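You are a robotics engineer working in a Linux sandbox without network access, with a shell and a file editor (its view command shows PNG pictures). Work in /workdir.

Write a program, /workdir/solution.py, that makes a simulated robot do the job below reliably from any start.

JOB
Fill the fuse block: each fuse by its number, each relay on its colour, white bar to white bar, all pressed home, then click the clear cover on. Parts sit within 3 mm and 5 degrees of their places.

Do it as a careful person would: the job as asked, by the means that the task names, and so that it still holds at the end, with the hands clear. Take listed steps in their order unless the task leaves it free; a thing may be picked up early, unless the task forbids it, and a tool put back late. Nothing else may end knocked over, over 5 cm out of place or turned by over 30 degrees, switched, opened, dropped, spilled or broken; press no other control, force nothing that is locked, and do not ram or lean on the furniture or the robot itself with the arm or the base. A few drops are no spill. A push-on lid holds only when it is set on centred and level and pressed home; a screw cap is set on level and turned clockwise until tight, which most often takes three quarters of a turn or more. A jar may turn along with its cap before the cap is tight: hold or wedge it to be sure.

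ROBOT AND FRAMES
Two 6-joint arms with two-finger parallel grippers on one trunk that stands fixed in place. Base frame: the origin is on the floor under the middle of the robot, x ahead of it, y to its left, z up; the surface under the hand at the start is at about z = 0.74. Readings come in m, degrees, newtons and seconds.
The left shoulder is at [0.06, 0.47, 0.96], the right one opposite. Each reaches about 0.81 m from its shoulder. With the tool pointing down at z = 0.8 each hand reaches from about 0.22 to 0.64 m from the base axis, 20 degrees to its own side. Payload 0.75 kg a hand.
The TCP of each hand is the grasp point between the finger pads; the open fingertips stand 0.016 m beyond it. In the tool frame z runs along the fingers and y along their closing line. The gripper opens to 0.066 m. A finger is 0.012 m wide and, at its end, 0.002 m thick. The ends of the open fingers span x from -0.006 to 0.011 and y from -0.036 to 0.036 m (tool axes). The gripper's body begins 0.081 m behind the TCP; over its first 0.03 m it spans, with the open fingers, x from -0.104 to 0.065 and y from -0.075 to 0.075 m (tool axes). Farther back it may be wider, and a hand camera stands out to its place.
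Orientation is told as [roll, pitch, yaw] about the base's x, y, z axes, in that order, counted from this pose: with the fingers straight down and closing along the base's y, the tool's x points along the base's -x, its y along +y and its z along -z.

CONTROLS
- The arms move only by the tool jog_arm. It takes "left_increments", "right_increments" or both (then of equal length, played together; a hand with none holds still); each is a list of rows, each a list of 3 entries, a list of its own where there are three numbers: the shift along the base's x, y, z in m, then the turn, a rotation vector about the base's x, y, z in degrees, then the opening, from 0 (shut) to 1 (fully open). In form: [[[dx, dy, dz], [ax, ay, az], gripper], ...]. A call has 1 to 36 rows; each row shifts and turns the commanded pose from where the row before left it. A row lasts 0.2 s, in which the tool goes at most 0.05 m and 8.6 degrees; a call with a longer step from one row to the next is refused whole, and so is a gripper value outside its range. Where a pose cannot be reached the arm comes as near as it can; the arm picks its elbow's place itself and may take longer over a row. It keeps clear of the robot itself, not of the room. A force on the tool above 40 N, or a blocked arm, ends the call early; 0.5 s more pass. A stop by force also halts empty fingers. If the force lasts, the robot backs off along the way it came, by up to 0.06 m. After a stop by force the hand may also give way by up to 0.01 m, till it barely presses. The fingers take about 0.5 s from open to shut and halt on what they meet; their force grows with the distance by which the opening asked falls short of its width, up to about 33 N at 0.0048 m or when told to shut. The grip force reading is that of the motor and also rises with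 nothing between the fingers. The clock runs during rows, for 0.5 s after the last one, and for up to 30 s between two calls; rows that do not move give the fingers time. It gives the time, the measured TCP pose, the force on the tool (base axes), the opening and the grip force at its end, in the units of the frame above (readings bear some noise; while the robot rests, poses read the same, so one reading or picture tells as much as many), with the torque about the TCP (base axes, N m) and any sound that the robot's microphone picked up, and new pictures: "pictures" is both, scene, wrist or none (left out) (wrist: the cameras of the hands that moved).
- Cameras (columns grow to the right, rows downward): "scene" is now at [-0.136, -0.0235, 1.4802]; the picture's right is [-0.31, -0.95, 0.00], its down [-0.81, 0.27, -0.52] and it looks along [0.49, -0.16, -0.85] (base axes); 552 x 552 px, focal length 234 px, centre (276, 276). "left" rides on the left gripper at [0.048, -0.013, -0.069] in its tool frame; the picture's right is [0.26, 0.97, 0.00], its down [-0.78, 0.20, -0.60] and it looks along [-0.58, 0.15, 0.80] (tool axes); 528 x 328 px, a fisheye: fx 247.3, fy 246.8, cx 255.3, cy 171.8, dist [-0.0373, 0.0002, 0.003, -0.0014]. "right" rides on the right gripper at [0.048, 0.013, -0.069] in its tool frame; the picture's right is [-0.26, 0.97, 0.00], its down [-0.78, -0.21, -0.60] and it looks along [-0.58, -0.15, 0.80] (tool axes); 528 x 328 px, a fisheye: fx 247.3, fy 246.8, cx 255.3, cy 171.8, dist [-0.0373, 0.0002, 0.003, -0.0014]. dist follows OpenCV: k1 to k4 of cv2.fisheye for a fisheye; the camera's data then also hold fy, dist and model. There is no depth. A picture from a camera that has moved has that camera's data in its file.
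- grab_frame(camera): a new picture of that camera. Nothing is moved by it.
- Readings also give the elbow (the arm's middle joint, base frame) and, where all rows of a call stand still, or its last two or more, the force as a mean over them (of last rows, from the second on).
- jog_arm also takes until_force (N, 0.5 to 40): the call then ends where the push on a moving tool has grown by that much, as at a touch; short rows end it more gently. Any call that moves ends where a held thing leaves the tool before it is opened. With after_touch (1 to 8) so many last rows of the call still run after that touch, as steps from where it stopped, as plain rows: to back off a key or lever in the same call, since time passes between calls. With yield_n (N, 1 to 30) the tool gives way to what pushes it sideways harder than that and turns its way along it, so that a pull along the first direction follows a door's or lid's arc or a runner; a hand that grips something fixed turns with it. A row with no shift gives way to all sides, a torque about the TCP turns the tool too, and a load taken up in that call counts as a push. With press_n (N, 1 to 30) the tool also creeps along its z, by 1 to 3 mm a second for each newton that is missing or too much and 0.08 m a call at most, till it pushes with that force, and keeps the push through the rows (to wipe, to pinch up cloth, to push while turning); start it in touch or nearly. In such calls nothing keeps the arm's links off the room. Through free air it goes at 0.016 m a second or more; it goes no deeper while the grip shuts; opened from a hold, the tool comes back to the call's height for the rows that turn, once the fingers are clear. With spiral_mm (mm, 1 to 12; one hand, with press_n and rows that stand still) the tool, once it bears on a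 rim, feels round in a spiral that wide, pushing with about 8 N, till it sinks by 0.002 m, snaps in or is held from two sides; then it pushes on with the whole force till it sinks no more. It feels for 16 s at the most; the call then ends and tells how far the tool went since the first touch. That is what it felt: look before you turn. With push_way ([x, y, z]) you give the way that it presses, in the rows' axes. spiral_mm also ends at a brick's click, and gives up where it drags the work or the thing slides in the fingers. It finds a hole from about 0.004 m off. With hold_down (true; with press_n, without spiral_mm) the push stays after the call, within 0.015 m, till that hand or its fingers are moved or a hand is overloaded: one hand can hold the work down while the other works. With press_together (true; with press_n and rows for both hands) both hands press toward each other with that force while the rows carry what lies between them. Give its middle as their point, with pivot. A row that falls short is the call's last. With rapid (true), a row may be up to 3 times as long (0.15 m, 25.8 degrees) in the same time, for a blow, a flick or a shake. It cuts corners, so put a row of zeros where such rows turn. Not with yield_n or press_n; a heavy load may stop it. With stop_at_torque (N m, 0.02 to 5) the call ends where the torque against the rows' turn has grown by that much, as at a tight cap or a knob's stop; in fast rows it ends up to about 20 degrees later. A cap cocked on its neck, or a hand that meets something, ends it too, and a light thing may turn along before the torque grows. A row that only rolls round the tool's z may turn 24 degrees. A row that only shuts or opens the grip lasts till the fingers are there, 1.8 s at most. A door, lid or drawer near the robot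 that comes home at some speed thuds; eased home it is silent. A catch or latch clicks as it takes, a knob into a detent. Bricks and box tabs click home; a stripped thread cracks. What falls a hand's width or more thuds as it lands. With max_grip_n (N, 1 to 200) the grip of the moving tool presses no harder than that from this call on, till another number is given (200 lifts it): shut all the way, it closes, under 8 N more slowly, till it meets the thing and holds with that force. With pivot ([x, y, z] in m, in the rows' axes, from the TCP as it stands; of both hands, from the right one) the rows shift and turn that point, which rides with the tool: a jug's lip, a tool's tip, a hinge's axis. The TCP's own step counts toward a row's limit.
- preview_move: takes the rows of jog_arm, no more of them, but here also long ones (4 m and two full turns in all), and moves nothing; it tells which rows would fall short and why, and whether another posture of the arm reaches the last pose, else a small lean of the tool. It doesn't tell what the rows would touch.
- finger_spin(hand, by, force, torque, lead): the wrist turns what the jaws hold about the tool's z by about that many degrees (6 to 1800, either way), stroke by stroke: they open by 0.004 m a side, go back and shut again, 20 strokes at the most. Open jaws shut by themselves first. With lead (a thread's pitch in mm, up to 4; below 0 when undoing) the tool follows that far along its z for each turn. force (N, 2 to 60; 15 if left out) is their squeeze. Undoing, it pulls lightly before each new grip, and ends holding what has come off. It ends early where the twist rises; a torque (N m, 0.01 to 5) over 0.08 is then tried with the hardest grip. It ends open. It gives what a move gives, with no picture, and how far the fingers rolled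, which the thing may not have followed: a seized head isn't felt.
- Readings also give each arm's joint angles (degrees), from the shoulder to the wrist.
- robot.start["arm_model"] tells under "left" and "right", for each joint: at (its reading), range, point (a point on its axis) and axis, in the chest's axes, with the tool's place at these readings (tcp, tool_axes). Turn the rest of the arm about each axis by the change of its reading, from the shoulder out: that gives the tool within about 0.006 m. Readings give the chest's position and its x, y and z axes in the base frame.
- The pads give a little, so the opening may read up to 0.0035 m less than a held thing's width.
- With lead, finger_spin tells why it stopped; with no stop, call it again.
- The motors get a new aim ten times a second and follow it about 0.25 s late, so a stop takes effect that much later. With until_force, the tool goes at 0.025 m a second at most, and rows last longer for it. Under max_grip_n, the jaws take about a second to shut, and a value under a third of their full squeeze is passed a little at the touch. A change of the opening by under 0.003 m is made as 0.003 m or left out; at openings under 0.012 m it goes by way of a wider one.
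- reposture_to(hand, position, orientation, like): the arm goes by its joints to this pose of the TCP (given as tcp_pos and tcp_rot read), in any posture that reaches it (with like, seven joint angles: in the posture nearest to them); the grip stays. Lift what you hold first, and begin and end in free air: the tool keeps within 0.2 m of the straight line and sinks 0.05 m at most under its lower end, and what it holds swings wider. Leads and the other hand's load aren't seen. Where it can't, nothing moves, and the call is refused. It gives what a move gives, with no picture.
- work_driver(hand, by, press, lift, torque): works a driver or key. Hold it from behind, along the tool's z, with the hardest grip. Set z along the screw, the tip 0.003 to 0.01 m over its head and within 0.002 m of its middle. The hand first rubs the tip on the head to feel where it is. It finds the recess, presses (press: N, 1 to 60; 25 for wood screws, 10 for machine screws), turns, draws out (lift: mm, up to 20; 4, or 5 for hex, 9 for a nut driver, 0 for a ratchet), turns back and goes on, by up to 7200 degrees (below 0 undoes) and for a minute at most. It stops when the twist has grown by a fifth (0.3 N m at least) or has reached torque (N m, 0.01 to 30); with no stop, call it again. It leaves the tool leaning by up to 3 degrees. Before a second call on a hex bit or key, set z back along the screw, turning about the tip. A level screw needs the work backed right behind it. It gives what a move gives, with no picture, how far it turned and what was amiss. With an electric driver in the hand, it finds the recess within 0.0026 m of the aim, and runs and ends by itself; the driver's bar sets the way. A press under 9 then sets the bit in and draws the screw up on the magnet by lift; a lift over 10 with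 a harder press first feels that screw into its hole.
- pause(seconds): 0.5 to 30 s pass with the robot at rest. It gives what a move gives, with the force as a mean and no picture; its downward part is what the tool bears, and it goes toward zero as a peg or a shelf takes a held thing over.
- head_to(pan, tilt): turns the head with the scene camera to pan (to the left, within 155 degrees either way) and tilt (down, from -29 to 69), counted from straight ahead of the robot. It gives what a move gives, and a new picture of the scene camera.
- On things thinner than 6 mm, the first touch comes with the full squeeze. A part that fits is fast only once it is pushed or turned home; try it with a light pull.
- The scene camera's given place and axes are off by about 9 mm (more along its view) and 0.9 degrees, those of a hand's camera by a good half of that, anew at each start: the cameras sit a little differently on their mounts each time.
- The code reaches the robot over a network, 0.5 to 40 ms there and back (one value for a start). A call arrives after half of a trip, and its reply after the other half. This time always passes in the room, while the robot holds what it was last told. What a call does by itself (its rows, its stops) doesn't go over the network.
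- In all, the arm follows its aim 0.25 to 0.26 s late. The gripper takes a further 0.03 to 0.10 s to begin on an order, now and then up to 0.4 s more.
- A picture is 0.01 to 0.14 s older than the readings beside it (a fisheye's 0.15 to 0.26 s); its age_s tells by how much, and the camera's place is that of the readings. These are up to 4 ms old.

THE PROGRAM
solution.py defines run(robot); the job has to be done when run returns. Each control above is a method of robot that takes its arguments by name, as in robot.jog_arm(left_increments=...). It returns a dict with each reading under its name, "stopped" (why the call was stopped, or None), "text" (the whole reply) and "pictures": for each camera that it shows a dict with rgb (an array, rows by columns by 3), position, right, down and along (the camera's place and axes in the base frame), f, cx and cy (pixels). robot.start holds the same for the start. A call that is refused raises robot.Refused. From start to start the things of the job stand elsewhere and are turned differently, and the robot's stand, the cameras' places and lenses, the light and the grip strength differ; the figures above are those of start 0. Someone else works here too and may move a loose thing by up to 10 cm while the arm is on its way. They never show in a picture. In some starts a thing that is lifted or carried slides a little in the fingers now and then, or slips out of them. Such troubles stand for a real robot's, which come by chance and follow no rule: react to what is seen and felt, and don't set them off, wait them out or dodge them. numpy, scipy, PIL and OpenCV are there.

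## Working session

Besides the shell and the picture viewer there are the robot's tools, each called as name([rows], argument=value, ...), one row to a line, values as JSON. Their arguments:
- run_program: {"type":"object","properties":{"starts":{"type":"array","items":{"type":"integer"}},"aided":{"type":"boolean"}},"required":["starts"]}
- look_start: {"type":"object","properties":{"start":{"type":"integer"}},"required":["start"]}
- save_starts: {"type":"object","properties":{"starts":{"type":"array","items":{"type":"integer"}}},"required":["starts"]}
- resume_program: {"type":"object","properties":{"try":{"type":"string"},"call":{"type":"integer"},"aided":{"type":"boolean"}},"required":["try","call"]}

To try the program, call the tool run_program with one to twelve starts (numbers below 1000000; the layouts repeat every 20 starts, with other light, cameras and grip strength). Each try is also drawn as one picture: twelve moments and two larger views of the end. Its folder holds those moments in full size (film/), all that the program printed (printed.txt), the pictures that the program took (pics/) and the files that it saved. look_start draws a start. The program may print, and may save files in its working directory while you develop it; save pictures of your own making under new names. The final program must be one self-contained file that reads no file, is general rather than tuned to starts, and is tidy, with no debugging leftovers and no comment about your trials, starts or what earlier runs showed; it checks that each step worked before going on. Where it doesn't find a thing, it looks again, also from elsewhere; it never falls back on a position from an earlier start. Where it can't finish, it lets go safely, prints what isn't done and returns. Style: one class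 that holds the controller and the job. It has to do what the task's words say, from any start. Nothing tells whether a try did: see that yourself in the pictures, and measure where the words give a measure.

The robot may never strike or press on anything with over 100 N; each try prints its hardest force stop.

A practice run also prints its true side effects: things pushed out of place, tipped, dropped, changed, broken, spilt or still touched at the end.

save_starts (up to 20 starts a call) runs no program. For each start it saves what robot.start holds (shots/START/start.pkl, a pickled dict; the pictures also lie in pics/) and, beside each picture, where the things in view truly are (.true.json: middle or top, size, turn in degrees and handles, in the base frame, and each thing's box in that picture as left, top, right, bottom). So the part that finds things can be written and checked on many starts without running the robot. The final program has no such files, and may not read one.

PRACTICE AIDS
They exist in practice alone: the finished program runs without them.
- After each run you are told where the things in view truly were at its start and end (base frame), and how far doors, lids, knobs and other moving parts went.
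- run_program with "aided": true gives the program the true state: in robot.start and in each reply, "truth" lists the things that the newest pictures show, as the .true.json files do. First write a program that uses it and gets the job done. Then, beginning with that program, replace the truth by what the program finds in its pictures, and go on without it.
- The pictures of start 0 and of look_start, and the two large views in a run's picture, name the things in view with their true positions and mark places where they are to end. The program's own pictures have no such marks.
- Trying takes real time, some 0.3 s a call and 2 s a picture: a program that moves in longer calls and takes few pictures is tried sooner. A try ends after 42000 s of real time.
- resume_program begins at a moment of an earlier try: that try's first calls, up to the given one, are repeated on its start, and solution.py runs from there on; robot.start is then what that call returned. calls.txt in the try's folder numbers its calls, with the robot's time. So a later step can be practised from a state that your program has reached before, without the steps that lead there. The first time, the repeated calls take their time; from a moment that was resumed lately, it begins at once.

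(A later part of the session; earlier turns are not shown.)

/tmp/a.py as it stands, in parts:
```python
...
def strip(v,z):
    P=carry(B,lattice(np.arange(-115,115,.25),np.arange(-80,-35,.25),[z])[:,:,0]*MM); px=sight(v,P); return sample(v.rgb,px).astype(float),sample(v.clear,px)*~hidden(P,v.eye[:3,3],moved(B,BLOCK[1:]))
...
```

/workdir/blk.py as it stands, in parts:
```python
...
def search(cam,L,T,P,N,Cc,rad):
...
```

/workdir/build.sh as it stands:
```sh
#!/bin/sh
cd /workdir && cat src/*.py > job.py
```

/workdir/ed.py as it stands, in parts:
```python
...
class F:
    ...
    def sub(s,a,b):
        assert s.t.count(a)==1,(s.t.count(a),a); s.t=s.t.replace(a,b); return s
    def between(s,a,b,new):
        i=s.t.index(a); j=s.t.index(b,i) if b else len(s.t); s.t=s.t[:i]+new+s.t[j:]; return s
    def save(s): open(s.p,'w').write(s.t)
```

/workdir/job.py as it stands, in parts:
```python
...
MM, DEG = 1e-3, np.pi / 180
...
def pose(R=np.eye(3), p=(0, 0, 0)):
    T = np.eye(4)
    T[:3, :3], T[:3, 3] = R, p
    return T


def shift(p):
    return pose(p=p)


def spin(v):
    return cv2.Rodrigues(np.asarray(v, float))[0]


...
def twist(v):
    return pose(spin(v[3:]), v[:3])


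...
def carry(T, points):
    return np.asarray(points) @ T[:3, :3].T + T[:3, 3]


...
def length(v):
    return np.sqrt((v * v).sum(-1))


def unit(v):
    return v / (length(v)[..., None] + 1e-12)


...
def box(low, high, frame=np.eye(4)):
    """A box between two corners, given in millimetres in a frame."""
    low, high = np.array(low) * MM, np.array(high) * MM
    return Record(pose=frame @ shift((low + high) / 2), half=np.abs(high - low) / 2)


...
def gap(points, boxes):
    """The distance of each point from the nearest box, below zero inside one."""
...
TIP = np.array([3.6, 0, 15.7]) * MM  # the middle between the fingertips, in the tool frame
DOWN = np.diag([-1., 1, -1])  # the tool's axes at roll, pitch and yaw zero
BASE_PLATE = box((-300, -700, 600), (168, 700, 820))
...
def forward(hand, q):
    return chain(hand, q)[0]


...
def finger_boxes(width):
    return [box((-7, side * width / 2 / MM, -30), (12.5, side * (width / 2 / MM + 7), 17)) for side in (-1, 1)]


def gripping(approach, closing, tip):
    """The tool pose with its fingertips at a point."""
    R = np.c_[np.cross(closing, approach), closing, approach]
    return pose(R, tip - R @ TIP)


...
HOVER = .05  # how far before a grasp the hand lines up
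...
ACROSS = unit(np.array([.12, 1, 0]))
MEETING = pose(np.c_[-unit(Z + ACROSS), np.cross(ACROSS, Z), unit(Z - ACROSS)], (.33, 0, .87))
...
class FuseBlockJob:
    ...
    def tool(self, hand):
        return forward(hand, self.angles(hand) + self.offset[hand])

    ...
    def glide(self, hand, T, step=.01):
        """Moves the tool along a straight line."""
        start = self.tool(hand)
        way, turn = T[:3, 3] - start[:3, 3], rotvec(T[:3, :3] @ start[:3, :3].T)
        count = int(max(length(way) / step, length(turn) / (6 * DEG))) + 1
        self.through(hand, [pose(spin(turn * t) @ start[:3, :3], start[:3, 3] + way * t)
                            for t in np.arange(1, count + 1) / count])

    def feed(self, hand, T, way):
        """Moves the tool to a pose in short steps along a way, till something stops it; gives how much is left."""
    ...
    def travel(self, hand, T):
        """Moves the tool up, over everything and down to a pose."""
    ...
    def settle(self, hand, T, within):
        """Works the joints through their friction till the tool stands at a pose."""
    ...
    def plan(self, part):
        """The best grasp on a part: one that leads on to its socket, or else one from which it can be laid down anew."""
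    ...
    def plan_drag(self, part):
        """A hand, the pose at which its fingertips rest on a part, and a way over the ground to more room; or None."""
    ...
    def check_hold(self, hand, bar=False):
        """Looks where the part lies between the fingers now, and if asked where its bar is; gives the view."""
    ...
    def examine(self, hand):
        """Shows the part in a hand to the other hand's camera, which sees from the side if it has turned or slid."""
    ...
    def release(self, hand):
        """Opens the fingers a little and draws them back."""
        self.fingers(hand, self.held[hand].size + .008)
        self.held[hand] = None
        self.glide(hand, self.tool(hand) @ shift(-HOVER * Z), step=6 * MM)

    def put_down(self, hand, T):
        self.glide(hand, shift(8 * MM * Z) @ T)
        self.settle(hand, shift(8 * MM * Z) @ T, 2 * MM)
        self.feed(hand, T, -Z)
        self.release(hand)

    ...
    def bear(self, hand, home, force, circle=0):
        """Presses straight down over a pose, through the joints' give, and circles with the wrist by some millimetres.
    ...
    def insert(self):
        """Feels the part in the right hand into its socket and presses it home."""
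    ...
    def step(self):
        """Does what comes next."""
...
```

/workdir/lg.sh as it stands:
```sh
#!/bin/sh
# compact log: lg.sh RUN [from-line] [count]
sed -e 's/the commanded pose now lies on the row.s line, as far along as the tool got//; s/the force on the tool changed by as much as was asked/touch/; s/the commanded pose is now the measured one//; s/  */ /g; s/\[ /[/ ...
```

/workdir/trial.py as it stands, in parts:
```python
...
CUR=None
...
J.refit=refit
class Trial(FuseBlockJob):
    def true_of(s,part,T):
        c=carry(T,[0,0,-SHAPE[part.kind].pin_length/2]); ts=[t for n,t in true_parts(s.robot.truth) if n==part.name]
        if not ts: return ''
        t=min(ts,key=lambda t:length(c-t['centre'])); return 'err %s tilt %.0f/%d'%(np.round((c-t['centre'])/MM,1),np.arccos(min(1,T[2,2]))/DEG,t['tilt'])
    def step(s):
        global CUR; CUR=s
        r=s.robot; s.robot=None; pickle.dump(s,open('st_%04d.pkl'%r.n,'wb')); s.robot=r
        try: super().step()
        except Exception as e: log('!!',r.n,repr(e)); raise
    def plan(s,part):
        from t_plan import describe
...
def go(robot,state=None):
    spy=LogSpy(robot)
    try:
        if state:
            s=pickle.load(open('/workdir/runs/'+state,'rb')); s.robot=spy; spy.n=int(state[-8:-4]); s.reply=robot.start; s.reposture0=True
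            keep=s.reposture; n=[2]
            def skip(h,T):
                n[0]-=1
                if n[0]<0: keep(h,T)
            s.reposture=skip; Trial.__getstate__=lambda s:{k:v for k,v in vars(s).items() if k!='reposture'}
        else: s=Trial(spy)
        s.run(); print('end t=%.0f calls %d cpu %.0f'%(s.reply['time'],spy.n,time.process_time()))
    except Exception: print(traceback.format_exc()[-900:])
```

```bash
cd /workdir && cat > ex.py <<'E'
import sys,re,glob,numpy as np
def nums(t): return [float(x) for x in re.findall(r'-?\d+\.?\d*',t)]
tot=0
for d in sorted(glob.glob(f'runs/{sys.argv[1]}*')):
    L=open(d+'/log.txt').read().split('\n'); 
    E=[nums(l.split('err')[1])[:3] for l in L if 'err' in l and 'cover' not in l]; E0=np.median(E,0)
    hand=None;name=None
    for i,l in enumerate(L):
        l=re.sub(r' +',' ',l).replace('[ ','[').replace(' ]',']').strip(); w=l.split(' ')
        if w[0]=='pick': name=' '.join(w[3:])
        if w[0]=='examine': hand=w[-1]
        if w[0]=='refit' and w[2]=='examine' and 'err' in l:
            tot+=1
            v=nums(l.split('sc')[1]); sc=v[0]; t=np.array(v[1:4]); r=np.array(v[4:7]); e=np.array(v[7:10])-E0; tm,tt=v[10:12]; e0=np.array(v[12:15])-E0; t0=v[15]
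            ap=sc>.45 and (np.linalg.norm(t)>4.5 or np.linalg.norm(r)>4)
            # next upright hold
            nxt=[x for x in L[i+1:i+8] if 'check_hold' in x and 'err' in x]
            tl=[re.search(r'tilt (\S+)',x)[1] for x in nxt[1:3]]
            if ap or abs(t0-tt)>3 or any(abs(np.subtract(*nums(x)))>3 for x in tl): print(d[-3:],w[1],hand[0],name,'sc',sc,t,r,'e',np.round(e),'was',np.round(e0),'tilt new/old/true',int(tm),int(t0),int(tt),'APPLIED' if ap else '',tl)
print(tot)
E
python3 ex.py 023
```

```text
101 236 r yellow fuse sc 0.85 [ 3.4 -1.   2.9] [ 1.  -0.5  0.4] e [-0. -2. -0.] was [1. 3. 0.] tilt new/old/true 45 45 45 APPLIED ['0/0', '0/1']
101 270 r orange fuse sc 0.84 [ 3.  -0.8  2.5] [0.4 3.8 1.8] e [ 0. -1.  1.] was [1. 2. 1.] tilt new/old/true 49 45 45 APPLIED ['0/4', '0/4']
101 342 l blue relay sc 0.75 [-4.2 -2.9  1.4] [-0.2  0.6 -0.2] e [0. 2. 2.] was [ 1. -4.  1.] tilt new/old/true 90 90 90 APPLIED ['45/45']
101 369 r blue relay sc 0.81 [ 1.8 -0.4  1.6] [-0.2  4.7  0.3] e [-0.  0.  1.] was [1. 2. 1.] tilt new/old/true 50 45 45 APPLIED ['0/4', '0/4']
101 458 l green relay sc 0.63 [3.9 4.  0.8] [-0.1  0.8  0.1] e [0. 3. 1.] was [ 0. -3.  1.] tilt new/old/true 90 91 89 APPLIED ['44/44']
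101 529 r brown relay sc 0.76 [ 3.3 -1.   3.1] [ 0.  -0.4  0.7] e [-0. -2. -0.] was [ 1.  3. -0.] tilt new/old/true 45 45 46 APPLIED ['0/2', '0/2']
102 87 r green fuse sc 0.84 [3.3 0.2 3.5] [-1.   0.3 -0.1] e [-1. -1.  1.] was [-0.  4.  1.] tilt new/old/true 46 45 45 APPLIED ['1/1', '1/1']
103 252 r blue fuse sc 0.84 [ 2.1 -2.2 -3.2] [-0.6  4.6  0.7] e [-1. -0.  0.] was [ 1. -2.  4.] tilt new/old/true 50 45 46 APPLIED ['0/4', '0/4']
103 279 r blue fuse sc 0.85 [ 1.4 -0.5  3.6] [-1.9 -0.7 -0.4] e [-0.  1.  2.] was [1. 4. 0.] tilt new/old/true 49 49 42  ['0/8', '0/7']
103 307 r blue fuse sc 0.85 [ 0.4 -0.5  4.7] [-0.6 -0.5  0.3] e [0. 1. 3.] was [1. 4. 0.] tilt new/old/true 49 49 42 APPLIED ['0/6', '0/6']
104 78 l green fuse sc 0.58 [-2.6  0.4  1. ] [ 0.6  7.2 -1.2] e [0. 2. 2.] was [ 1. -0. -1.] tilt new/old/true 96 90 89 APPLIED ['45/36']
104 225 l blue fuse sc 0.5 [-1.8 -0.   1.7] [-0.4  6.1  0.4] e [-1.  2.  1.] was [ 0.  0. -0.] tilt new/old/true 94 90 88 APPLIED ['45/37']
104 816 r brown relay sc 0.63 [-3.   1.  -3.8] [ 1.6 -0.3  0.2] e [ 1. -1. -2.] was [ 2. -1.  3.] tilt new/old/true 45 45 45 APPLIED ['1/2', '0/1']
105 193 l blue fuse sc 0.63 [-4.9 -0.  -0.4] [-1.5 11.   0.4] e [-1.  1.  4.] was [-2. -4.  0.] tilt new/old/true 96 90 89 APPLIED ['45/33']
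105 222 r blue fuse sc 0.7 [ 1.8  2.3 -2.7] [0.4 1.  0. ] e [-1. -1.  1.] was [-4. -2.  4.] tilt new/old/true 46 45 41  ['0/4', '0/4']
105 346 l blue relay sc 0.76 [ 3.   3.5 -0.3] [-0.8 -0.3 -1.1] e [-1.  1.  0.] was [-1. -3.  0.] tilt new/old/true 91 90 91 APPLIED ['45/44']
105 523 l green relay sc 0.77 [3.2 3.3 0.1] [-0.2 -0.3  1.2] e [-0.  1. -1.] was [-1. -4. -1.] tilt new/old/true 91 90 90 APPLIED ['45/45']
106 103 l green fuse sc 0.64 [-2.7 -1.3  1.9] [-0.3  4.4 -0.9] e [-0.  3.  1.] was [ 1.  0. -0.] tilt new/old/true 93 90 89 APPLIED ['45/39']
108 123 r yellow fuse sc 0.75 [ 3.8 -2.1  3. ] [-1.3 -0.9  0.2] e [-1. -3.  1.] was [2. 1. 1.] tilt new/old/true 44 45 44 APPLIED ['1/2', '0/2']
108 158 r red fuse sc 0.82 [ 6.3 -1.7  1.8] [-0.   0.4  0.6] e [-1. -4. -2.] was [2. 2. 1.] tilt new/old/true 45 45 45 APPLIED ['0/1', '0/1']
108 200 r blue fuse sc 0.81 [ 5.6 -2.   2.1] [-0.2 -0.   0.1] e [-1. -4. -1.] was [2. 1. 1.] tilt new/old/true 45 45 44 APPLIED ['1/1', '0/1']
108 238 r yellow fuse sc 0.71 [ 4.5 -2.   2.5] [-0.5  0.2 -0.3] e [-2. -3. -0.] was [1. 2. 1.] tilt new/old/true 45 45 45 APPLIED ['0/1', '0/1']
108 275 r orange fuse sc 0.71 [ 4.6 -2.3  1.6] [0.3 1.4 0.6] e [-2. -2. -0.] was [1. 2. 2.] tilt new/old/true 47 45 45 APPLIED ['0/1', '0/1']
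108 315 r blue relay sc 0.75 [ 3.7 -2.8  3.3] [-0.3  0.8  0.1] e [-2. -1. -1.] was [ 2.  3. -1.] tilt new/old/true 46 45 45 APPLIED ['0/1', '1/1']
108 410 l grey relay sc 0.65 [ 5.4  2.4 -1.1] [0.3 1.5 0.2] e [0. 2. 2.] was [-1. -3. -0.] tilt new/old/true 89 90 88 APPLIED ['44/44']
108 437 r grey relay sc 0.56 [-4.9  0.8  3.2] [ 2.6  1.6 -0.4] e [-2. -4. -2.] was [-0.  2. -0.] tilt new/old/true 44 45 45 APPLIED ['0/3', '0/3']
108 488 l green relay sc 0.66 [ 6.3  2.2 -0.9] [ 0.4 -0.7  0.7] e [1. 1. 2.] was [-0. -5. -1.] tilt new/old/true 90 90 89 APPLIED ['44/44']
108 515 r green relay sc 0.78 [-3.9 -5.1  2. ] [2.5 0.8 0.5] e [-2. -4. -1.] was [-6.  1.  0.] tilt new/old/true 44 45 45 APPLIED ['0/0', '0/1']
108 554 r brown relay sc 0.65 [ 5.1 -2.4  2.8] [-0.6  2.8  0.5] e [-2. -3. -2.] was [ 1.  2. -1.] tilt new/old/true 48 45 45 APPLIED ['1/2', '0/3']
111 287 l blue fuse sc 0.73 [ 2.1 -1.1 -1.7] [ 1.3 -4.1  0.6] e [-1. -0.  2.] was [-2.  1.  4.] tilt new/old/true 88 90 89 APPLIED ['45/47']
111 317 r blue fuse sc 0.68 [ 0.6 -2.3  5.5] [-2.6 -1.  -0.9] e [-3. -2.  2.] was [ 0.  3. -2.] tilt new/old/true 44 45 46 APPLIED ['0/2', '0/2']
111 620 r grey relay sc 0.57 [0.6 3.5 4. ] [ 0.4 -0.3 -0.7] e [-3.  0.  2.] was [ 1.  2. -1.] tilt new/old/true 46 45 47 APPLIED ['1/2', '1/2']
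111 676 r grey relay sc 0.56 [-0.9  2.5  3.8] [ 2.   1.  -1.1] e [-1.  0.  1.] was [ 2.  3. -1.] tilt new/old/true 44 45 46 APPLIED ['0/2', '0/2']
111 925 r brown relay sc 0.5 [-1.8  3.3  2.9] [ 2.6  1.4 -1.1] e [-3. -0. -1.] was [ 1.  3. -1.] tilt new/old/true 44 45 45 APPLIED ['0/1', '0/1']
111 977 r brown relay sc 0.64 [-1.2  2.6 -8.6] [ 3.1 -0.8 -0.2] e [-3.  1. -1.] was [-0. -4.  6.] tilt new/old/true 45 44 45 APPLIED []
114 81 l green fuse sc 0.64 [-3.4 -0.2 -0.5] [-0.4  4.4  0.6] e [-0.  1.  1.] was [-1. -2. -1.] tilt new/old/true 93 90 89 APPLIED ['45/39']
114 324 l yellow fuse sc 0.68 [-2.4  0.  -0.7] [-0.3  7.3 -0.4] e [-0.  1.  1.] was [-1. -1. -1.] tilt new/old/true 95 91 93 APPLIED ['45/41']
114 421 l orange fuse sc 0.57 [-3.6 -0.2 -0.8] [-0.3  4.4  1.1] e [0. 1. 1.] was [-1. -2. -2.] tilt new/old/true 93 90 94 APPLIED ['43/45']
119 61 l green fuse sc 0.53 [-2.1 -1.3  1.4] [ 0.2  4.1 -2.1] e [-1.  1.  2.] was [-0. -2.  1.] tilt new/old/true 93 90 91 APPLIED ['45/43']
184
```

```bash
cd /workdir && n=$(grep -n "pick.*brown relay" runs/023_start111/log.txt | head -1 | cut -d: -f1); ./lg.sh 023_start111 $((n-1)) 48 170; n=$(grep -n "close_cover" runs/023_start114/log.txt | head -1 | cut -d: -f1); ./lg.sh 023_start114 $n 16 170
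```

```text
 plan brown relay [375. 87. 778.] lead 0.16 err [-3.1 0.2 -0.3] tilt 0/0 l LAY c10.2 lean35 sz28+15 roll0 bite21
pick 797 t=1367 brown relay
 refit 800 pick sc 0.61 [-0.7 2.3 0.] [0. 0.1 0.5] err [-2.4 -2. -0.3] tilt 0/0 was [-3.1 0.2 -0.3] t 0/0
 feed 811 n6 [0.4 -0.1 0.4] [-0. 0.1 0.2]
 take 812 [-0.1 -0.4 1.7] [-0. 0.1 -0.] w 26.9 F [-4.6 8.3 3.5]
 refit 814 hold sc 0.66 [-0.7 0. 0.3] [0.1 0.1 0.] err [-1.9 -1.7 0.6] tilt 0/0 was [-2.6 -1.7 0.3] t 0/0
lay 814 t=1393 left
 refit 816 hold sc 0.64 [-0.1 -0.1 -0.1] [-0. -0.1 -0.] err [-2.3 -0.2 -1.7] tilt 71/71 was [-2.4 -0.3 -1.6] t 71/71
 feed 819 n2 [-0.6 0.3 -0.1] [-0.2 0.1 0.2]
inspect 821 t=1405 brown relay
 found brown relay [324. 291. 753.] lead 0.39 err [-2.2 0. -0.7] tilt 90/90
 plan brown relay [324. 291. 753.] lead 0.39 err [-2.2 0. -0.7] tilt 90/90 l direct c0.0 lean0 sz28+15 roll0 bite17
pick 827 t=1421 brown relay
 refit 829 pick sc 0.46 [-0.1 0.2 0.5] [-1.6 0.1 -0.] err [-2.2 -0.5 -0.8] tilt 90/90 was [-2.2 0. -0.7] t 90/90
 feed 836 n5 [0.2 1. 0.1] [-0.1 0.1 -0.1]
 take 837 [0.6 -0.2 -0.1] [-0. 0.1 -0.2] w 26.9 F [-3.1 1.3 4.5]
 refit 839 hold sc 0.53 [-1.6 0. 0.] [-0. 0.2 0.] err [-2.5 0.1 -1.2] tilt 90/90 was [-2.5 0.1 0.4] t 90/90
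hand_over 839 t=1436
examine 839 t=1436 left
 refit 846 examine sc 0.59 [0.6 1.7 -1.] [-0.1 -1.2 0.8] err [-3.3 0.3 1.2] tilt 91/90 was [-4.5 -1.2 1.9] t 90/90
 refit 847 hold sc 0.60 [-1.2 0.1 -0.2] [-0. 0.2 0.] err [-5. -2.1 1.4] tilt 90/90 was [-5.1 -1.3 2.3] t 90/90
 refit 849 hold sc 0.69 [-0.8 0. -0.3] [-0. 0.1 0.] err [-5.7 -2.3 1.] tilt 45/46 was [-5.7 -1.9 1.7] t 45/46
 refit 856 hand_over sc 0.42 [2.4 -0. -1.7] [-0.3 -0.3 0.4] err [-4.3 0. -0.] tilt 45/46 was [-4.7 -2.9 -0.5] t 45/46
 feed 862 n4 [0.2 1. -0.4] [-0.2 0. 0.2]
 take 863 [-0.1 1.3 0.1] [-0.3 -0. 0.4] w 26.9 F [-4.9 -7. 4.6]
insert 866 t=1481
examine 866 t=1481 right
 refit 873 examine sc 0.55 [-0.6 0.9 1.5] [2.6 -0.2 -0.8] err [-5.9 -0.5 0.8] tilt 45/45 was [-4.6 0.9 0.1] t 45/45
 refit 874 hold sc 0.74 [0.2 -1.6 -1.7] [1. -0. 0.1] err [-2.9 1.2 -1.3] tilt 45/45 was [-4.5 0. -0.2] t 45/45
 refit 877 hold sc 0.69 [-0.2 -0.5 -1.1] [-0.2 -0. 0.] err [-4.6 -0.1 -1.2] tilt 1/1 was [-4.2 -0.3 -0.1] t 1/1
 block [-0. 0. -0.] [-0. 0. 0.2] share 0.36
 refit 879 hold sc 0.54 [-0.2 -0.1 -0.1] [-0.1 -0. 0.] err [-3.9 0.3 -1.3] tilt 0/0 was [-3.8 0.1 -1.3] t 0/0
!! 879 RuntimeError('the fuse block is not where it was')
survey 882 t=1508
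insert 917 t=1589
examine 918 t=1596 right
 refit 925 examine sc 0.50 [-1.8 3.3 2.9] [2.6 1.4 -1.1] err [-6.3 -0.6 -1.2] tilt 44/45 was [-2.4 2.5 -1.8] t 45/45
 refit 926 hold sc 0.59 [0.1 -2. -0.9] [-1. -0.1 0.1] err [-3.8 0.5 -0.6] tilt 44/45 was [-5.9 0. 0.1] t 44/45
 refit 930 hold sc 0.61 [0.3 0.2 -2.1] [-0.1 -0.1 0.1] err [-3.9 -0. -0.3] tilt 0/1 was [-4.1 0.2 1.8] t 0/1
 block [-0.2 -0. -0.] [-0. -0. 0.] share 0.34
 refit 932 hold sc 0.52 [-0.3 -0.3 -0.8] [0.1 -0. 0.1] err [-4. 0.3 -0.8] tilt 0/1 was [-3.7 0.1 -0.] t 0/1
!! 932 RuntimeError('the fuse block is not where it was')
survey 935 t=1626
insert 969 t=1706
examine 970 t=1715 right
 refit 977 examine sc 0.64 [-1.2 2.6 -8.6] [3.1 -0.8 -0.2] err [-6.5 0.6 -1.1] tilt 45/45 was [-3.9 -4.8 5.7] t 44/45
 refit 978 hold sc 0.71 [0.3 -2.7 -0.5] [-0.3 -0.1 0.] err [-3.3 1. -0.8] tilt 45/45 was [-6.1 0.6 -0.5] t 45/45
 [979] stopped in row 5 (right hand): the held thing left the tool; 
close_cover 895 t=1460
 cover 903 sc 0.60 [0.8 -0.2 -0.9] [-0.1 0.1 0.] err [1.3 0.8 -1.] yaw -89.7/-90.0
 cover 903 sc 0.29 [-2.9 -0.5 1.2] [-0.3 0.1 -0.] err [1. 0.5 -10.9] yaw -89.8/-90.0
 cover 903 sc 0.28 [-1.3 2. -4.] [1.8 -0.1 -0.] err [141.9 19.5 15.8] yaw -89.8/-90.0
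 cover 903 sc 0.37 [1.3 1.3 -1.5] [3.6 1.4 -0.2] err [141.8 5.2 32.4] yaw -89.9/-90.0
 cover 903 sc 0.31 [0.5 1.8 0.4] [-2. -0.2 -1.1] err [-101.3 18.7 52.3] yaw -88.9/-90.0
 cover 905 sc 0.48 [-0.6 0.4 -0.3] [-0. -0.1 -0.5] err [1.7 1.4 -1.3] yaw -90.2/-90.0
 feed 911 n4 [0.3 0.8 0.3] [-0.2 0.2 -0.2]
 take 912 [0.3 0.4 0.2] [-0.1 0.2 -0.2] w 13.3 F [-4.9 -1.3 1.9]
 [913] stopped in row 10 (right hand): the held thing left the tool; 
!! 913 RuntimeError('the right arm did not get through: stopped in row 10 (right hand): the held thing left the tool; ')
!! 915 RuntimeError('the cover has slipped from the right hand')
survey 917 t=1497
close_cover 950 t=1570
 cover 959 sc 0.28 [0.2 0.8 0.1] [-0.1 -0.1 0.4] err [4.6 -2.1 -28.8] yaw 88.4/-90.0
 cover 959 sc 0.27 [-0.9 0.8 0.2] [0.4 -0.1 0.7] err [136.4 -177.4 -41.] yaw -89.2/-90.0
```

```bash
cd /workdir && for r in 103 119; do n=$(grep -n "close_cover" runs/023_start$r/log.txt | head -1 | cut -d: -f1); ./lg.sh 023_start$r $((n+6)) 16 150; done; for r in 104 105 108 111 115 117; do grep "cover" runs/023_start$r/log.txt | tail -1 | sed 's/  */ /g'; done; grep -A12 "pick 516" runs/023_start104/log.txt | sed 's/  */ /g' | cut -c1-160;  grep -B3 -A22 "pick 568" runs/023_start114/log.txt | sed 's/  */ /g' | cut -c1-160
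```

```text
 cover 896 sc 0.42 [-1.1 0.8 -0.2] [-0. -0. -0.2] err [2.1 -3.4 -1.3] yaw -89.2/-89.0
 feed 902 n4 [-0.4 0. -0.1] [0. -0. 0.1]
 take 903 [-0.5 0.7 1.1] [-0.2 0.1 0.1] w 13.3 F [-2.1 -1.8 3.]
 cover 905 sc 0.66 [-1.1 0.2 -0.5] [0.1 -0.2 0.3] err [3.7 -2.5 -2.] yaw -88.6/-88.0
 feed 913 n8 [-0.1 1. 0.2] [0.1 -0.2 -0.]
 bear 917 6 [-0.3 0.7 11.8] [0.1 0.1 0.2] F [0. -1. 6.] 
 bear 918 11 [-0.7 -1.2 4.3] [-0.3 0.3 0.1] F [1. 1. 4.] 
 bear 919 14 [0.4 0.2 0.8] [0.1 -0.2 0.2] F [0. 1. 12.] 
 bear 920 18 [1.3 0.7 -0.3] [0.2 -0.3 0.2] F [-0. 0. 18.] 
 bear 921 23 [1.4 0.8 -0.5] [0.2 -0.4 0.2] F [2. 2. 25.] 
 bear 922 28 [2. 1.5 -1.3] [0.3 -0.5 0.2] F [0. 0. 28.] CLICK
 bear 923 20 [1.9 1.5 -1.3] [0.3 -0.5 0.2] F [-1. -2. 23.] 
 bear 924 0 [1.7 1.5 -1.1] [0.3 -0.4 0.2] F [-1. -0. 1.] 
 cover 930 sc 0.51 [1.6 0.4 1.6] [-3.5 -1.1 -0.] err [2. -4.8 1.2] yaw -88.8/-89.0
!! 930 RuntimeError('the cover does not look seated')
close_cover 932 t=1640
 cover 782 sc 0.33 [0.1 -0.2 -0.1] [0. 0. -0.3] err [2.5 -0.9 -0.6] yaw 71.0/-109.0
 feed 789 n4 [-0. -0.2 0.2] [-0. 0.1 -0.]
 take 790 [-0.2 0. 0.3] [-0.1 0. -0.1] w 13.3 F [2.2 1.2 4.8]
 cover 792 sc 0.51 [1.7 -0.3 -1.] [-0.1 0.7 0.1] err [1.8 1.3 -1.1] yaw 90.8/-89.0
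 feed 799 n7 [-0.5 -0.1 -0.2] [0.1 -0. -0.1]
 bear 801 6 [-0. 0.1 9.] [0. -0.3 0.] F [4. 4. 2.] 
 bear 802 14 [-0.2 -0.8 1.7] [-0.5 0.2 0.2] F [1. 1. 7.] 
 bear 803 18 [1.4 1.1 -1.2] [-0. -0.2 0.2] F [6. 4. 18.] CLICK
 bear 804 20 [1.4 1.1 -1.3] [0.1 -0.2 0.2] F [5. 4. 24.] 
 bear 805 0 [1.3 1.1 -1.2] [0.1 -0.3 0.2] F [6. 6. 4.] 
 cover 811 sc 0.46 [1.5 -0.2 3.7] [-3.2 -1.8 -0.4] err [-0.2 -1.4 3.5] yaw -90.1/-90.0
!! 811 RuntimeError('the cover does not look seated')
close_cover 813 t=1383
 cover 821 sc 0.30 [0.2 1. -0.] [0.2 -0.1 0.1] err [168.6 -236.6 -20.2] yaw -89.7/-90.0
 cover 821 sc 0.33 [-0.7 1. -0.3] [0. 0. -2.2] err [176.5 -243.6 -32.6] yaw -88.1/-90.0
 cover 821 sc 0.26 [2.3 -3.6 3.1] [-1.8 3.6 1.3] err [137.5 -245.8 3.] yaw -88.5/-90.0
 cover 886 sc 0.70 [ 0. 1.3 -1.4] [-1.1 0.4 0.2] err [ 7.4 6.2 -1.9] yaw -87.7/91.0
 cover 674 sc 0.57 [ 0.5 0.8 -0.4] [-0.6 -0.6 -0.4] err [ 5.2 -0.1 -0.6] yaw -90.0/90.0
 cover 630 sc 0.57 [-0.3 0.3 -1.7] [-0.5 -0.4 -0. ] err [ 1.8 1.2 -1.6] yaw -91.7/89.0
 cover 1168 sc 0.63 [-0.4 0.5 -1.8] [ 0. -0.5 -0. ] err [-4.1 0.8 -1.9] yaw -89.0/-89.0
 cover 814 sc 0.57 [ 0.5 1. -0.9] [-0.5 -0.6 -0.3] err [-5.8 0.7 -1.3] yaw -89.2/-89.0
 cover 937 sc 0.61 [-0.1 0.2 -0.9] [-0.5 -0.1 -0.2] err [ 3.1 3.6 -1.2] yaw -93.7/86.0
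pick 516 t=908 grey relay
 refit 519 pick sc 0.55 [-1.1 0. 0.5] [-0.1 -0.4 -0.1] err [ 4.9 9.2 -0. ] tilt 90/90 was [ 6. 9.6 -0. ] t 90/90
 feed 526 n4 [-0.4 0.3 1.2] [-0. 0. -0.1]
 take 529 [ 0.5 0.4 -51.5] [-0.1 -0. -0.5] w 42.6 F [13.4 12.6 -3. ]
!! 529 RuntimeError('the fingers did not shut on the right thing')
inspect 532 t=934 grey relay
 found grey relay [491. 13. 754.] lead 0.17 err [ 4.1 9.3 -0. ] tilt 90/90
 found grey relay [491. 14. 754.] lead 0.17 err [4.3 9.9 0.1] tilt 90/90
 plan grey relay [491. 14. 754.] lead 0.17 err [4.3 9.9 0.1] tilt 90/90 l LAY c10.9 lean15 sz28+15 roll0 bite14
pick 544 t=963 grey relay
 refit 547 pick sc 0.48 [ 0.7 -0.2 -1.1] [-0.1 0.5 0.2] err [ 5. 11. -0.1] tilt 90/90 was [4.3 9.9 0.1] t 90/90
 feed 554 n4 [ 0.7 -0.2 -0.3] [-0.2 0.1 -0. ]
 take 555 [ 0.5 -0.1 0.8] [-0.1 -0. -0.1] w 26.8 F [ 12.1 -11.3 4.4]
inspect 561 t=911 grey relay
 found grey relay [448. 7. 766.] lead 0.31 err [2.4 0.3 0.1] tilt 90/90
 plan grey relay [448. 7. 766.] lead 0.31 err [2.4 0.3 0.1] tilt 90/90 l direct c3.6 lean15 sz28+13 roll15 bite21
pick 568 t=928 grey relay
 refit 570 pick sc 0.76 [-0. 1.9 1.2] [ 1.3 -0.1 0.2] err [0.1 0.2 0.1] tilt 90/90 was [2.4 0.3 0.1] t 90/90
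 feed 578 n6 [-0.1 -0.1 0.5] [-0.3 -0.2 0. ]
 take 581 [ -0.6 -0.1 -50.8] [ 0.3 0.1 -0.1] w 41.0 F [ 9.8 -13.2 -3.8]
!! 581 RuntimeError('the fingers did not shut on the right thing')
inspect 584 t=947 grey relay
 found grey relay [470. -6. 754.] lead 0.27 err [0.8 1.3 0. ] tilt 90/90
 plan grey relay [470. -6. 754.] lead 0.27 err [0.8 1.3 0. ] tilt 90/90 l direct c8.8 lean15 sz28+13 roll15 bite18
pick 592 t=963 grey relay
 refit 594 pick sc 0.73 [-0.1 -0.1 1.2] [-0. 1.5 0.2] err [ 0.2 0.2 -0. ] tilt 90/90 was [0.8 1.3 0. ] t 90/90
 feed 604 n7 [ 0.9 -2.2 -4.9] [0.3 0.2 0.2]
 take 605 [ -0.1 0.1 -48.7] [0.3 0.1 0.1] w 41.0 F [ 13.7 -15.9 -2.9]
!! 605 RuntimeError('the fingers met something on their way')
inspect 608 t=982 green relay
 found green relay [400. 227. 758.] lead 0.34 err [-0.2 0.1 -0.1] tilt 91/90
 plan green relay [400. 227. 758.] lead 0.34 err [-0.2 0.1 -0.1] tilt 91/90 l direct c0.9 lean22 sz28+15 roll0 bite17
pick 615 t=1001 green relay
 refit 617 pick sc 0.83 [-0.1 -0.3 0.7] [-0.1 0.1 -0.3] err [-0.6 -0.5 -0.2] tilt 91/90 was [-0.2 0.1 -0.1] t 91/90
 feed 624 n5 [0.7 1.1 0.7] [-0.1 0.2 0.1]
 take 625 [-0.3 0.3 1.1] [-0. -0. 0.5] w 27.0 F [-3.3 1.7 4.4]
 refit 627 check_hold sc 0.80 [-0.3 0.2 -0. ] [-0.1 0.2 -0.1] err [-0.5 0.4 -0.8] tilt 91/91 was [-0.5 0.4 -0.4] t 92/91
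hand_over 627 t=1014
examine 627 t=1014 left
```

```bash
cd /workdir && cp -r src src_v3 && cat ed.py && cat t_plan.py | head -30 && n=$(grep -n "pick 271\|pick 27" runs/023_start102/log.txt | head -1 | cut -d: -f1); ./lg.sh 023_start102 $((n-2)) 10 170; n=$(grep -n "drag" runs/023_start101/log.txt | head -1 | cut -d: -f1); ./lg.sh 023_start101 $((n-2)) 16 170
```

```text
"""dev helper: small edits of src files"""
class F:
    def __init__(s,name):
        import glob; s.p=name if str(name).endswith('.py') else glob.glob(f'/workdir/src/{name}_*.py')[0]; s.t=open(s.p).read()
    def sub(s,a,b):
        assert s.t.count(a)==1,(s.t.count(a),a); s.t=s.t.replace(a,b); return s
    def between(s,a,b,new):
        i=s.t.index(a); j=s.t.index(b,i) if b else len(s.t); s.t=s.t[:i]+new+s.t[j:]; return s
    def save(s): open(s.p,'w').write(s.t)
import sys,pickle,time; sys.path.insert(0,'/workdir')

from job import *

np.set_printoptions(suppress=True,precision=1,linewidth=160)
def describe(s,p,g):
    if g is None: return 'NONE'
    T=p.pose@g.tool; out='%s %s c%.1f lean%.0f sz%.0f+%.0f roll%d bite%.0f'%(g.hand[0],'direct' if g.serves==g.hand else 'LAY',g.cost,angle(-T[:3,2],Z)/DEG,g.size*1000,(g.opening-g.size)*1000,g.roll,g.bite*1000)
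    if g.serves!=g.hand:
        hold=between_pads(inverse(g.tool),SHAPE[p.kind].points); c,L,flat=s.plan_laying(p,g.hand,hold,s.resting_places(p))
        out+=' -> %s fall %.0f'%(carry(inverse(s.place['board']),flat[:3,3])*1000,min(f for _,f in topples(p.kind,hold))/DEG)
    return out
if __name__=='__main__':
  for run in sys.argv[1:]:
    s=pickle.load(open(f'runs/{run}/state.pkl','rb')); s=s[0] if isinstance(s,tuple) else s
    for p in s.parts:
        p.failed=[]; p.decoys=[]
    for p in s.parts:
        if p.pose is None: print(p.name,'missing'); continue
        t0=time.time(); g=s.plan(p); dt=time.time()-t0
        print('%-12s'%p.name,p.pose[:3,3]*1000,'tilt %.0f'%(np.arccos(p.pose[2,2])/DEG),describe(s,p,g),'%.1fs'%dt)
        if g: p.seated=True
 bear 269 0 [0.9 0.7 -1.5] [0. -0. -0.1] F [-3. -4. 7.] 
 plan yellow fuse [248. -60. 776.] lead 0.10 err [-7.1 4.2 -1.1] tilt 0/1 r direct c1.2 lean0 sz8+15 roll0 bite11
pick 271 t=480 yellow fuse
 refit 273 pick sc 0.76 [-2.4 -2.8 -0.5] [0.3 0.8 -9.3] err [-7.1 0.4 -1.6] tilt 1/1 was [-7.1 4.2 -1.1] t 0/1
 feed 279 n4 [-0.1 -0.6 -0.8] [0.2 -0.1 -0.1]
 take 280 [-0. -0.6 -0.7] [0.2 -0.1 -0.1] w 7.9 F [-2. -5.2 5.]
 [281] stopped in row 8 (right hand): the force on the tool passed its limit at 40 N (the readings are from after the stop); 
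 refit 282 hold sc 0.70 [-0. 0.5 -0.4] [0.1 -0. 0.] err [-7. 0.1 -0.8] tilt 4/1 was [-6.7 -0.3 -0.4] t 4/1
insert 282 t=496
examine 282 t=496 right
 found green fuse [215. 170. 744.] lead 0.16 err [6. 0.9 0.2] tilt 90/88
 plan green fuse [215. 170. 744.] lead 0.16 err [6. 0.9 0.2] tilt 90/88 NONE
drag 40 t=99 green fuse left
 feed 47 n3 [-2.5 -0.1 -4.7] [-0.1 -0.3 0.]
 bear 48 8 [0.2 -0.1 5.3] [-0.1 0.3 0.] F [-4. 9. 25.] 
 bear 49 8 [-7. -0.7 5.2] [0.4 1. -0.6] F [-10. 12. 26.] 
 bear 50 8 [-12.6 -2.7 5.1] [0.6 1.3 -1.1] F [-13. 11. 26.] 
 bear 51 8 [-15.1 -5.6 5.1] [0.3 1.4 -1.4] F [-14. 9. 24.] 
 bear 52 8 [-16.7 -8.3 5.2] [0.1 1.4 -1.5] F [-13. 6. 24.] 
 bear 53 8 [-21.2 -8.9 5.3] [0.2 1.8 -2.] F [-16. 7. 23.] 
 bear 54 8 [-17.5 -8.6 5.1] [0. 1.6 -1.6] F [-12. 5. 21.] 
inspect 55 t=126 green fuse
 found green fuse [242. 163. 744.] lead 0.14 err [6.5 1.3 0.2] tilt 90/88
 plan green fuse [242. 163. 744.] lead 0.14 err [6.5 1.3 0.2] tilt 90/88 l direct c2.9 lean0 sz29+15 roll0 bite7
pick 61 t=141 green fuse
 refit 63 pick sc 0.68 [0.1 0. -0.4] [0.4 -0. 0.] err [6.6 1.7 0.1] tilt 90/88 was [6.5 1.3 0.2] t 90/88
```

```bash
cd /workdir && cat > e1.py <<'E'
from ed import F
F(1).sub("BASE_PLATE = box((-300, -700, 600), (168, 700, 820))\n",
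"""BASE_PLATE = box((-300, -700, 600), (168, 700, 820))
BASE_GUARD = box((-300, -700, 600), (183, 700, 842))  # the arms halt where their readings put them in here
""").sub("(0, 4, 8, 13, 18, 24, 32, 42, 55, 70), 3)","(0, 4, 8, 13, 18, 24, 32, 42, 52, 62, 72, 82), 3)").save()
F(5).sub("""        if min(gap(carry(at, points), [BASE_PLATE]).min() for at in (T, forward(hand, both[1]))) < .012:
            return -1
""","""        if gap(carry(T, points), [BASE_PLATE]).min() < .008 \\
                or gap(carry(forward(hand, both[1]), points), [BASE_GUARD]).min() < 0:
            return -1
""").sub("""        self.parts = []
""","""        self.parts, self.bad_places = [], []
""").save()
f=F(6)
f.sub("""                    found.append(Record(pose=board @ pose(R, spot + (heights[0] + shape.half[0]) * Z), cost=cost))
""","""                    T = board @ pose(R, spot + (heights[0] + shape.half[0]) * Z)
                    found.append(Record(pose=T, cost=cost + sum(4 * (length(T[:3, 3] - p) < .035) for p in self.bad_places)))
""")
f.sub("""            self.travel(hand, shift(.035 * Z) @ T)
""","""            self.bad_places.append(flat[:3, 3])
            self.travel(hand, shift(.035 * Z) @ T)
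            self.bad_places.pop()
""")
f.sub("""        self.put_down(hand, T)
        part.pose = flat
""","""        self.bad_places.append(flat[:3, 3])
        self.put_down(hand, T)
        self.bad_places.pop()
        part.pose = flat
""")
f.sub("""        touches = [(hand, pose(R, top - R @ TIP)) for hand in SIDE for yaw in range(0, 360, 30) for lean in (-30, 0, 30)
                   for R in [spin(Z * yaw * DEG) @ spin(Y * lean * DEG) @ DOWN]]
""","""        touches = [(hand, pose(R, top - R @ (TIP - np.sign(R[2, 0].round(2)) * 5 * MM * X)))
                   for hand in SIDE for yaw in range(0, 360, 30) for lean in (-30, 0, 30)
                   for R in [spin(Z * yaw * DEG) @ spin(Y * lean * DEG) @ DOWN]]
""")
f.between("        self.glide(hand, shift(6 * MM * Z) @ T)\n","        self.glide(hand, shift(HOVER * Z) @ self.tool(hand))\n        part.pose = shift(way)","""        self.glide(hand, shift(4 * MM * Z) @ T)
        self.settle(hand, shift(4 * MM * Z) @ T, 1.2 * MM)
        for t in (0, 0, 0, 0, .2, .4, .6, .8, 1, 1.1):
            self.bear(hand, shift(way * t) @ T, 8)
""")
f.sub("""            part.pose = None
            self.glide(hand, shift(HOVER * Z) @ self.tool(hand), step=6 * MM)
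            self.check_hold(hand, bar=True)
            part.failed.pop()
""","""            self.lift(hand, seen)
            part.pose = None
            self.check_hold(hand, bar=True)
            part.failed.pop()
""")
f.sub("""    def pick(self, part, grasp):
""","""    def lift(self, hand, at):
        \"\"\"Lifts the part that has been grasped at a pose; one that is wedged in a rack is eased out with a twist.\"\"\"
        start, slots = self.tool(hand), self.place['board'][:3, 1]
        toward = np.sign((at[:3, 0] @ slots) * -(at[:3, 1] @ slots))
        for turn in (0, 12, 24, 36, -12):
            T = pose(spin(Z * toward * turn * DEG), at[:3, 3]) @ shift(-at[:3, 3]) @ start
            if turn:
                self.glide(hand, T)
            if self.feed(hand, shift(.013 * Z) @ T, Z) < 4 * MM:
                return self.glide(hand, shift(HOVER * Z) @ T, step=6 * MM)
        self.glide(hand, start)
        self.release(hand)
        raise RuntimeError('the part is stuck')

    def pick(self, part, grasp):
""")
f.between("        grasp = self.plan(part)\n        if grasp:","    def step(self):","""        grasp = self.plan(part)
        drag = (grasp is None or grasp.cost > 9 and len(part.failed) % 3 == 2) and self.plan_drag(part)
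        if grasp and not drag:
            return self.pick(part, grasp)
        part.failed.append((None, None))
        if not drag:
            raise RuntimeError(f'the {part.name} cannot be grasped as it lies')
        self.drag(part, *drag)

""")
f.sub("        self.examine('left')\n","        self.check_hold('left', bar=True)\n").sub("        self.examine(hand)\n","")
f.between("    def examine(self, hand):","    def drag(self","")
f.sub("""SHOWING = {hand: gripping(unit(s * ACROSS - Z), unit(ACROSS + s * Z), MEETING[:3, 3]) for hand, s in SIDE.items()}
""","") if 0 else None
f.save()
F(5).sub("""SHOWING = {hand: gripping(unit(s * ACROSS - Z), unit(ACROSS + s * Z), MEETING[:3, 3]) for hand, s in SIDE.items()}
""","").save()
F(1).between("def finger_boxes(width):","def gripping(","").save()
E
python3 e1.py && ./build.sh && cat > solution.py <<'E'
import sys; sys.path.insert(0,'/workdir'); import trial
def run(robot):
    trial.Trial.stop_after=2
    trial.go(robot,'023_start102/st_0271.pkl')
E
python3 - <<'E'
from ed import F
F('/workdir/trial.py').sub("""        global CUR; CUR=s
""","""        global CUR; CUR=s
        s.nsteps=getattr(s,'nsteps',0)+1
        if not hasattr(s,'bad_places'): s.bad_places=[]
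        if s.nsteps>s.stop_after: s.setbacks=999; return
""").sub("class Trial(FuseBlockJob):\n","class Trial(FuseBlockJob):\n    stop_after=999\n").sub("s.reposture0=True","s.nsteps=0; s.setbacks=0").save()
E
grep -n "def lift" -A16 job.py | head -40; ls runs/023_start102/st_02*
```

```text
939:    def lift_to_safety(self, hand, T):
940-        """The pose above T at which the hand and what it holds clear everything."""
941-        return shift(Z * max(0, SAFE_LEVEL - carry(T, self.bulk(hand))[:, 2].min())) @ T
942-
943-    def travel(self, hand, T):
944-        """Moves the tool up, over everything and down to a pose."""
945-        start, end = self.lift_to_safety(hand, self.tool(hand)), self.lift_to_safety(hand, T)
946-        first, last = self.solve(hand, start), self.solve(hand, end)
947-        count = int(max(np.abs(last - first).max() / (7.5 * DEG), length(end[:3, 3] - start[:3, 3]) / .035)) + 1
948-        path = [start]
949-        for t in np.arange(1, count + 1) / count:
950-            over = forward(hand, first + (last - first) * t)
951-            over[2, 3] = start[2, 3] + (end[2, 3] - start[2, 3]) * t
952-            path.append(self.lift_to_safety(hand, over))
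953-        if end[2, 3] > T[2, 3] + .005:
954-            path += [end] + [shift(Z * (end[2, 3] - T[2, 3]) * t) @ T for t in (.6, .25, 0)]
955-        stop = self.through(hand, path + [T])
--
1358:    def lift(self, hand, at):
1359-        """Lifts the part that has been grasped at a pose; one that is wedged in a rack is eased out with a twist."""
1360-        start, slots = self.tool(hand), self.place['board'][:3, 1]
1361-        toward = np.sign((at[:3, 0] @ slots) * -(at[:3, 1] @ slots))
1362-        for turn in (0, 12, 24, 36, -12):
1363-            T = pose(spin(Z * toward * turn * DEG), at[:3, 3]) @ shift(-at[:3, 3]) @ start
1364-            if turn:
1365-                self.glide(hand, T)
1366-            if self.feed(hand, shift(.013 * Z) @ T, Z) < 4 * MM:
1367-                return self.glide(hand, shift(HOVER * Z) @ T, step=6 * MM)
1368-        self.glide(hand, start)
1369-        self.release(hand)
1370-        raise RuntimeError('the part is stuck')
1371-
1372-    def pick(self, part, grasp):
1373-        hand, T = grasp.hand, part.pose @ grasp.tool
1374-        self.park(OTHER[hand])
runs/023_start102/st_0201.pkl
runs/023_start102/st_0218.pkl
runs/023_start102/st_0245.pkl
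runs/023_start102/st_0271.pkl
runs/023_start102/st_0282.pkl
runs/023_start102/st_0286.pkl
runs/023_start102/st_0289.pkl
```

resume_program(try="023_start102", call=271, aided=true)

```text
start 102: the program ran to its end; ended at 570 s after 67 calls; force stops 0; side effects: none; picture: runs/025_start102/film.png
truly, at the start (base frame, m): fuse block middle [0.288, -0.208, 0.769], turned -90.0 degrees; blue cube relay middle [0.328, 0.05, 0.772], turned -90.0 degrees; grey cube relay middle [0.329, -0.05, 0.772], turned -90.0 degrees; green cube relay middle [0.367, 0.111, 0.766], turned -138.0 degrees; brown cube relay middle [0.328, 0.0, 0.772], turned -180.0 degrees; thirty amp fuse middle [0.384, 0.193, 0.744], turned -176.0 degrees; twenty amp fuse middle [0.234, 0.011, 0.771], turned -90.0 degrees; fifty amp fuse middle [0.234, -0.02, 0.771], turned -90.0 degrees; sixty amp fuse middle [0.233, 0.104, 0.771], turned -90.0 degrees; twenty amp fuse middle [0.254, -0.059, 0.771], turned 41.0 degrees; forty amp fuse middle [0.234, 0.042, 0.771], turned -90.0 degrees; clear fuse cover middle [0.286, -0.445, 0.784], turned -90.0 degrees; multimeter knob middle [0.491, -0.3, 0.776], turned to 0.0 degrees (shut 0.0, open 120.0); multimeter middle [0.505, -0.305, 0.754], turned -90.0 degrees; lithium cell middle [0.452, -0.2, 0.749], turned -78.0 degrees; red test probe middle [0.45, -0.41, 0.745], turned -90.0 degrees
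truly, at the end (base frame, m): fuse block middle [0.282, -0.21, 0.769], turned -89.0 degrees; blue cube relay middle [0.318, 0.049, 0.772], turned -89.0 degrees; grey cube relay middle [0.321, -0.051, 0.772], turned -89.0 degrees; green cube relay middle [0.357, 0.11, 0.766], turned -137.0 degrees; brown cube relay middle [0.319, -0.001, 0.772], turned -179.0 degrees; thirty amp fuse middle [0.268, -0.135, 0.791], turned 91.0 degrees; twenty amp fuse middle [0.269, -0.165, 0.791], turned -89.0 degrees; fifty amp fuse middle [0.27, -0.195, 0.791], turned -89.0 degrees; sixty amp fuse middle [0.271, -0.225, 0.791], turned 91.0 degrees; twenty amp fuse middle [0.246, -0.064, 0.777], turned 32.0 degrees; forty amp fuse middle [0.224, 0.039, 0.771], turned -89.0 degrees; clear fuse cover middle [0.284, -0.447, 0.784], turned -89.0 degrees; red test probe middle [0.45, -0.41, 0.745], turned -90.0 degrees; black test probe middle [0.474, -0.41, 0.745], turned -90.0 degrees; multimeter knob middle [0.491, -0.3, 0.776], turned to 0.0 degrees (shut 0.0, open 120.0); usb hub middle [0.465, 0.44, 0.749], turned -90.0 degrees
truly, parts that move: multimeter knob turns from 0 (shut) to 120 (open) degrees: 0 at the start, 0 to 0 on the way, 0 at the end
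Setback: the part is stuck.
Setback: the part is stuck.
Not in place: yellow fuse, orange fuse, blue relay, grey relay, green relay, brown relay, cover
end t=570 calls 338 cpu 2
```

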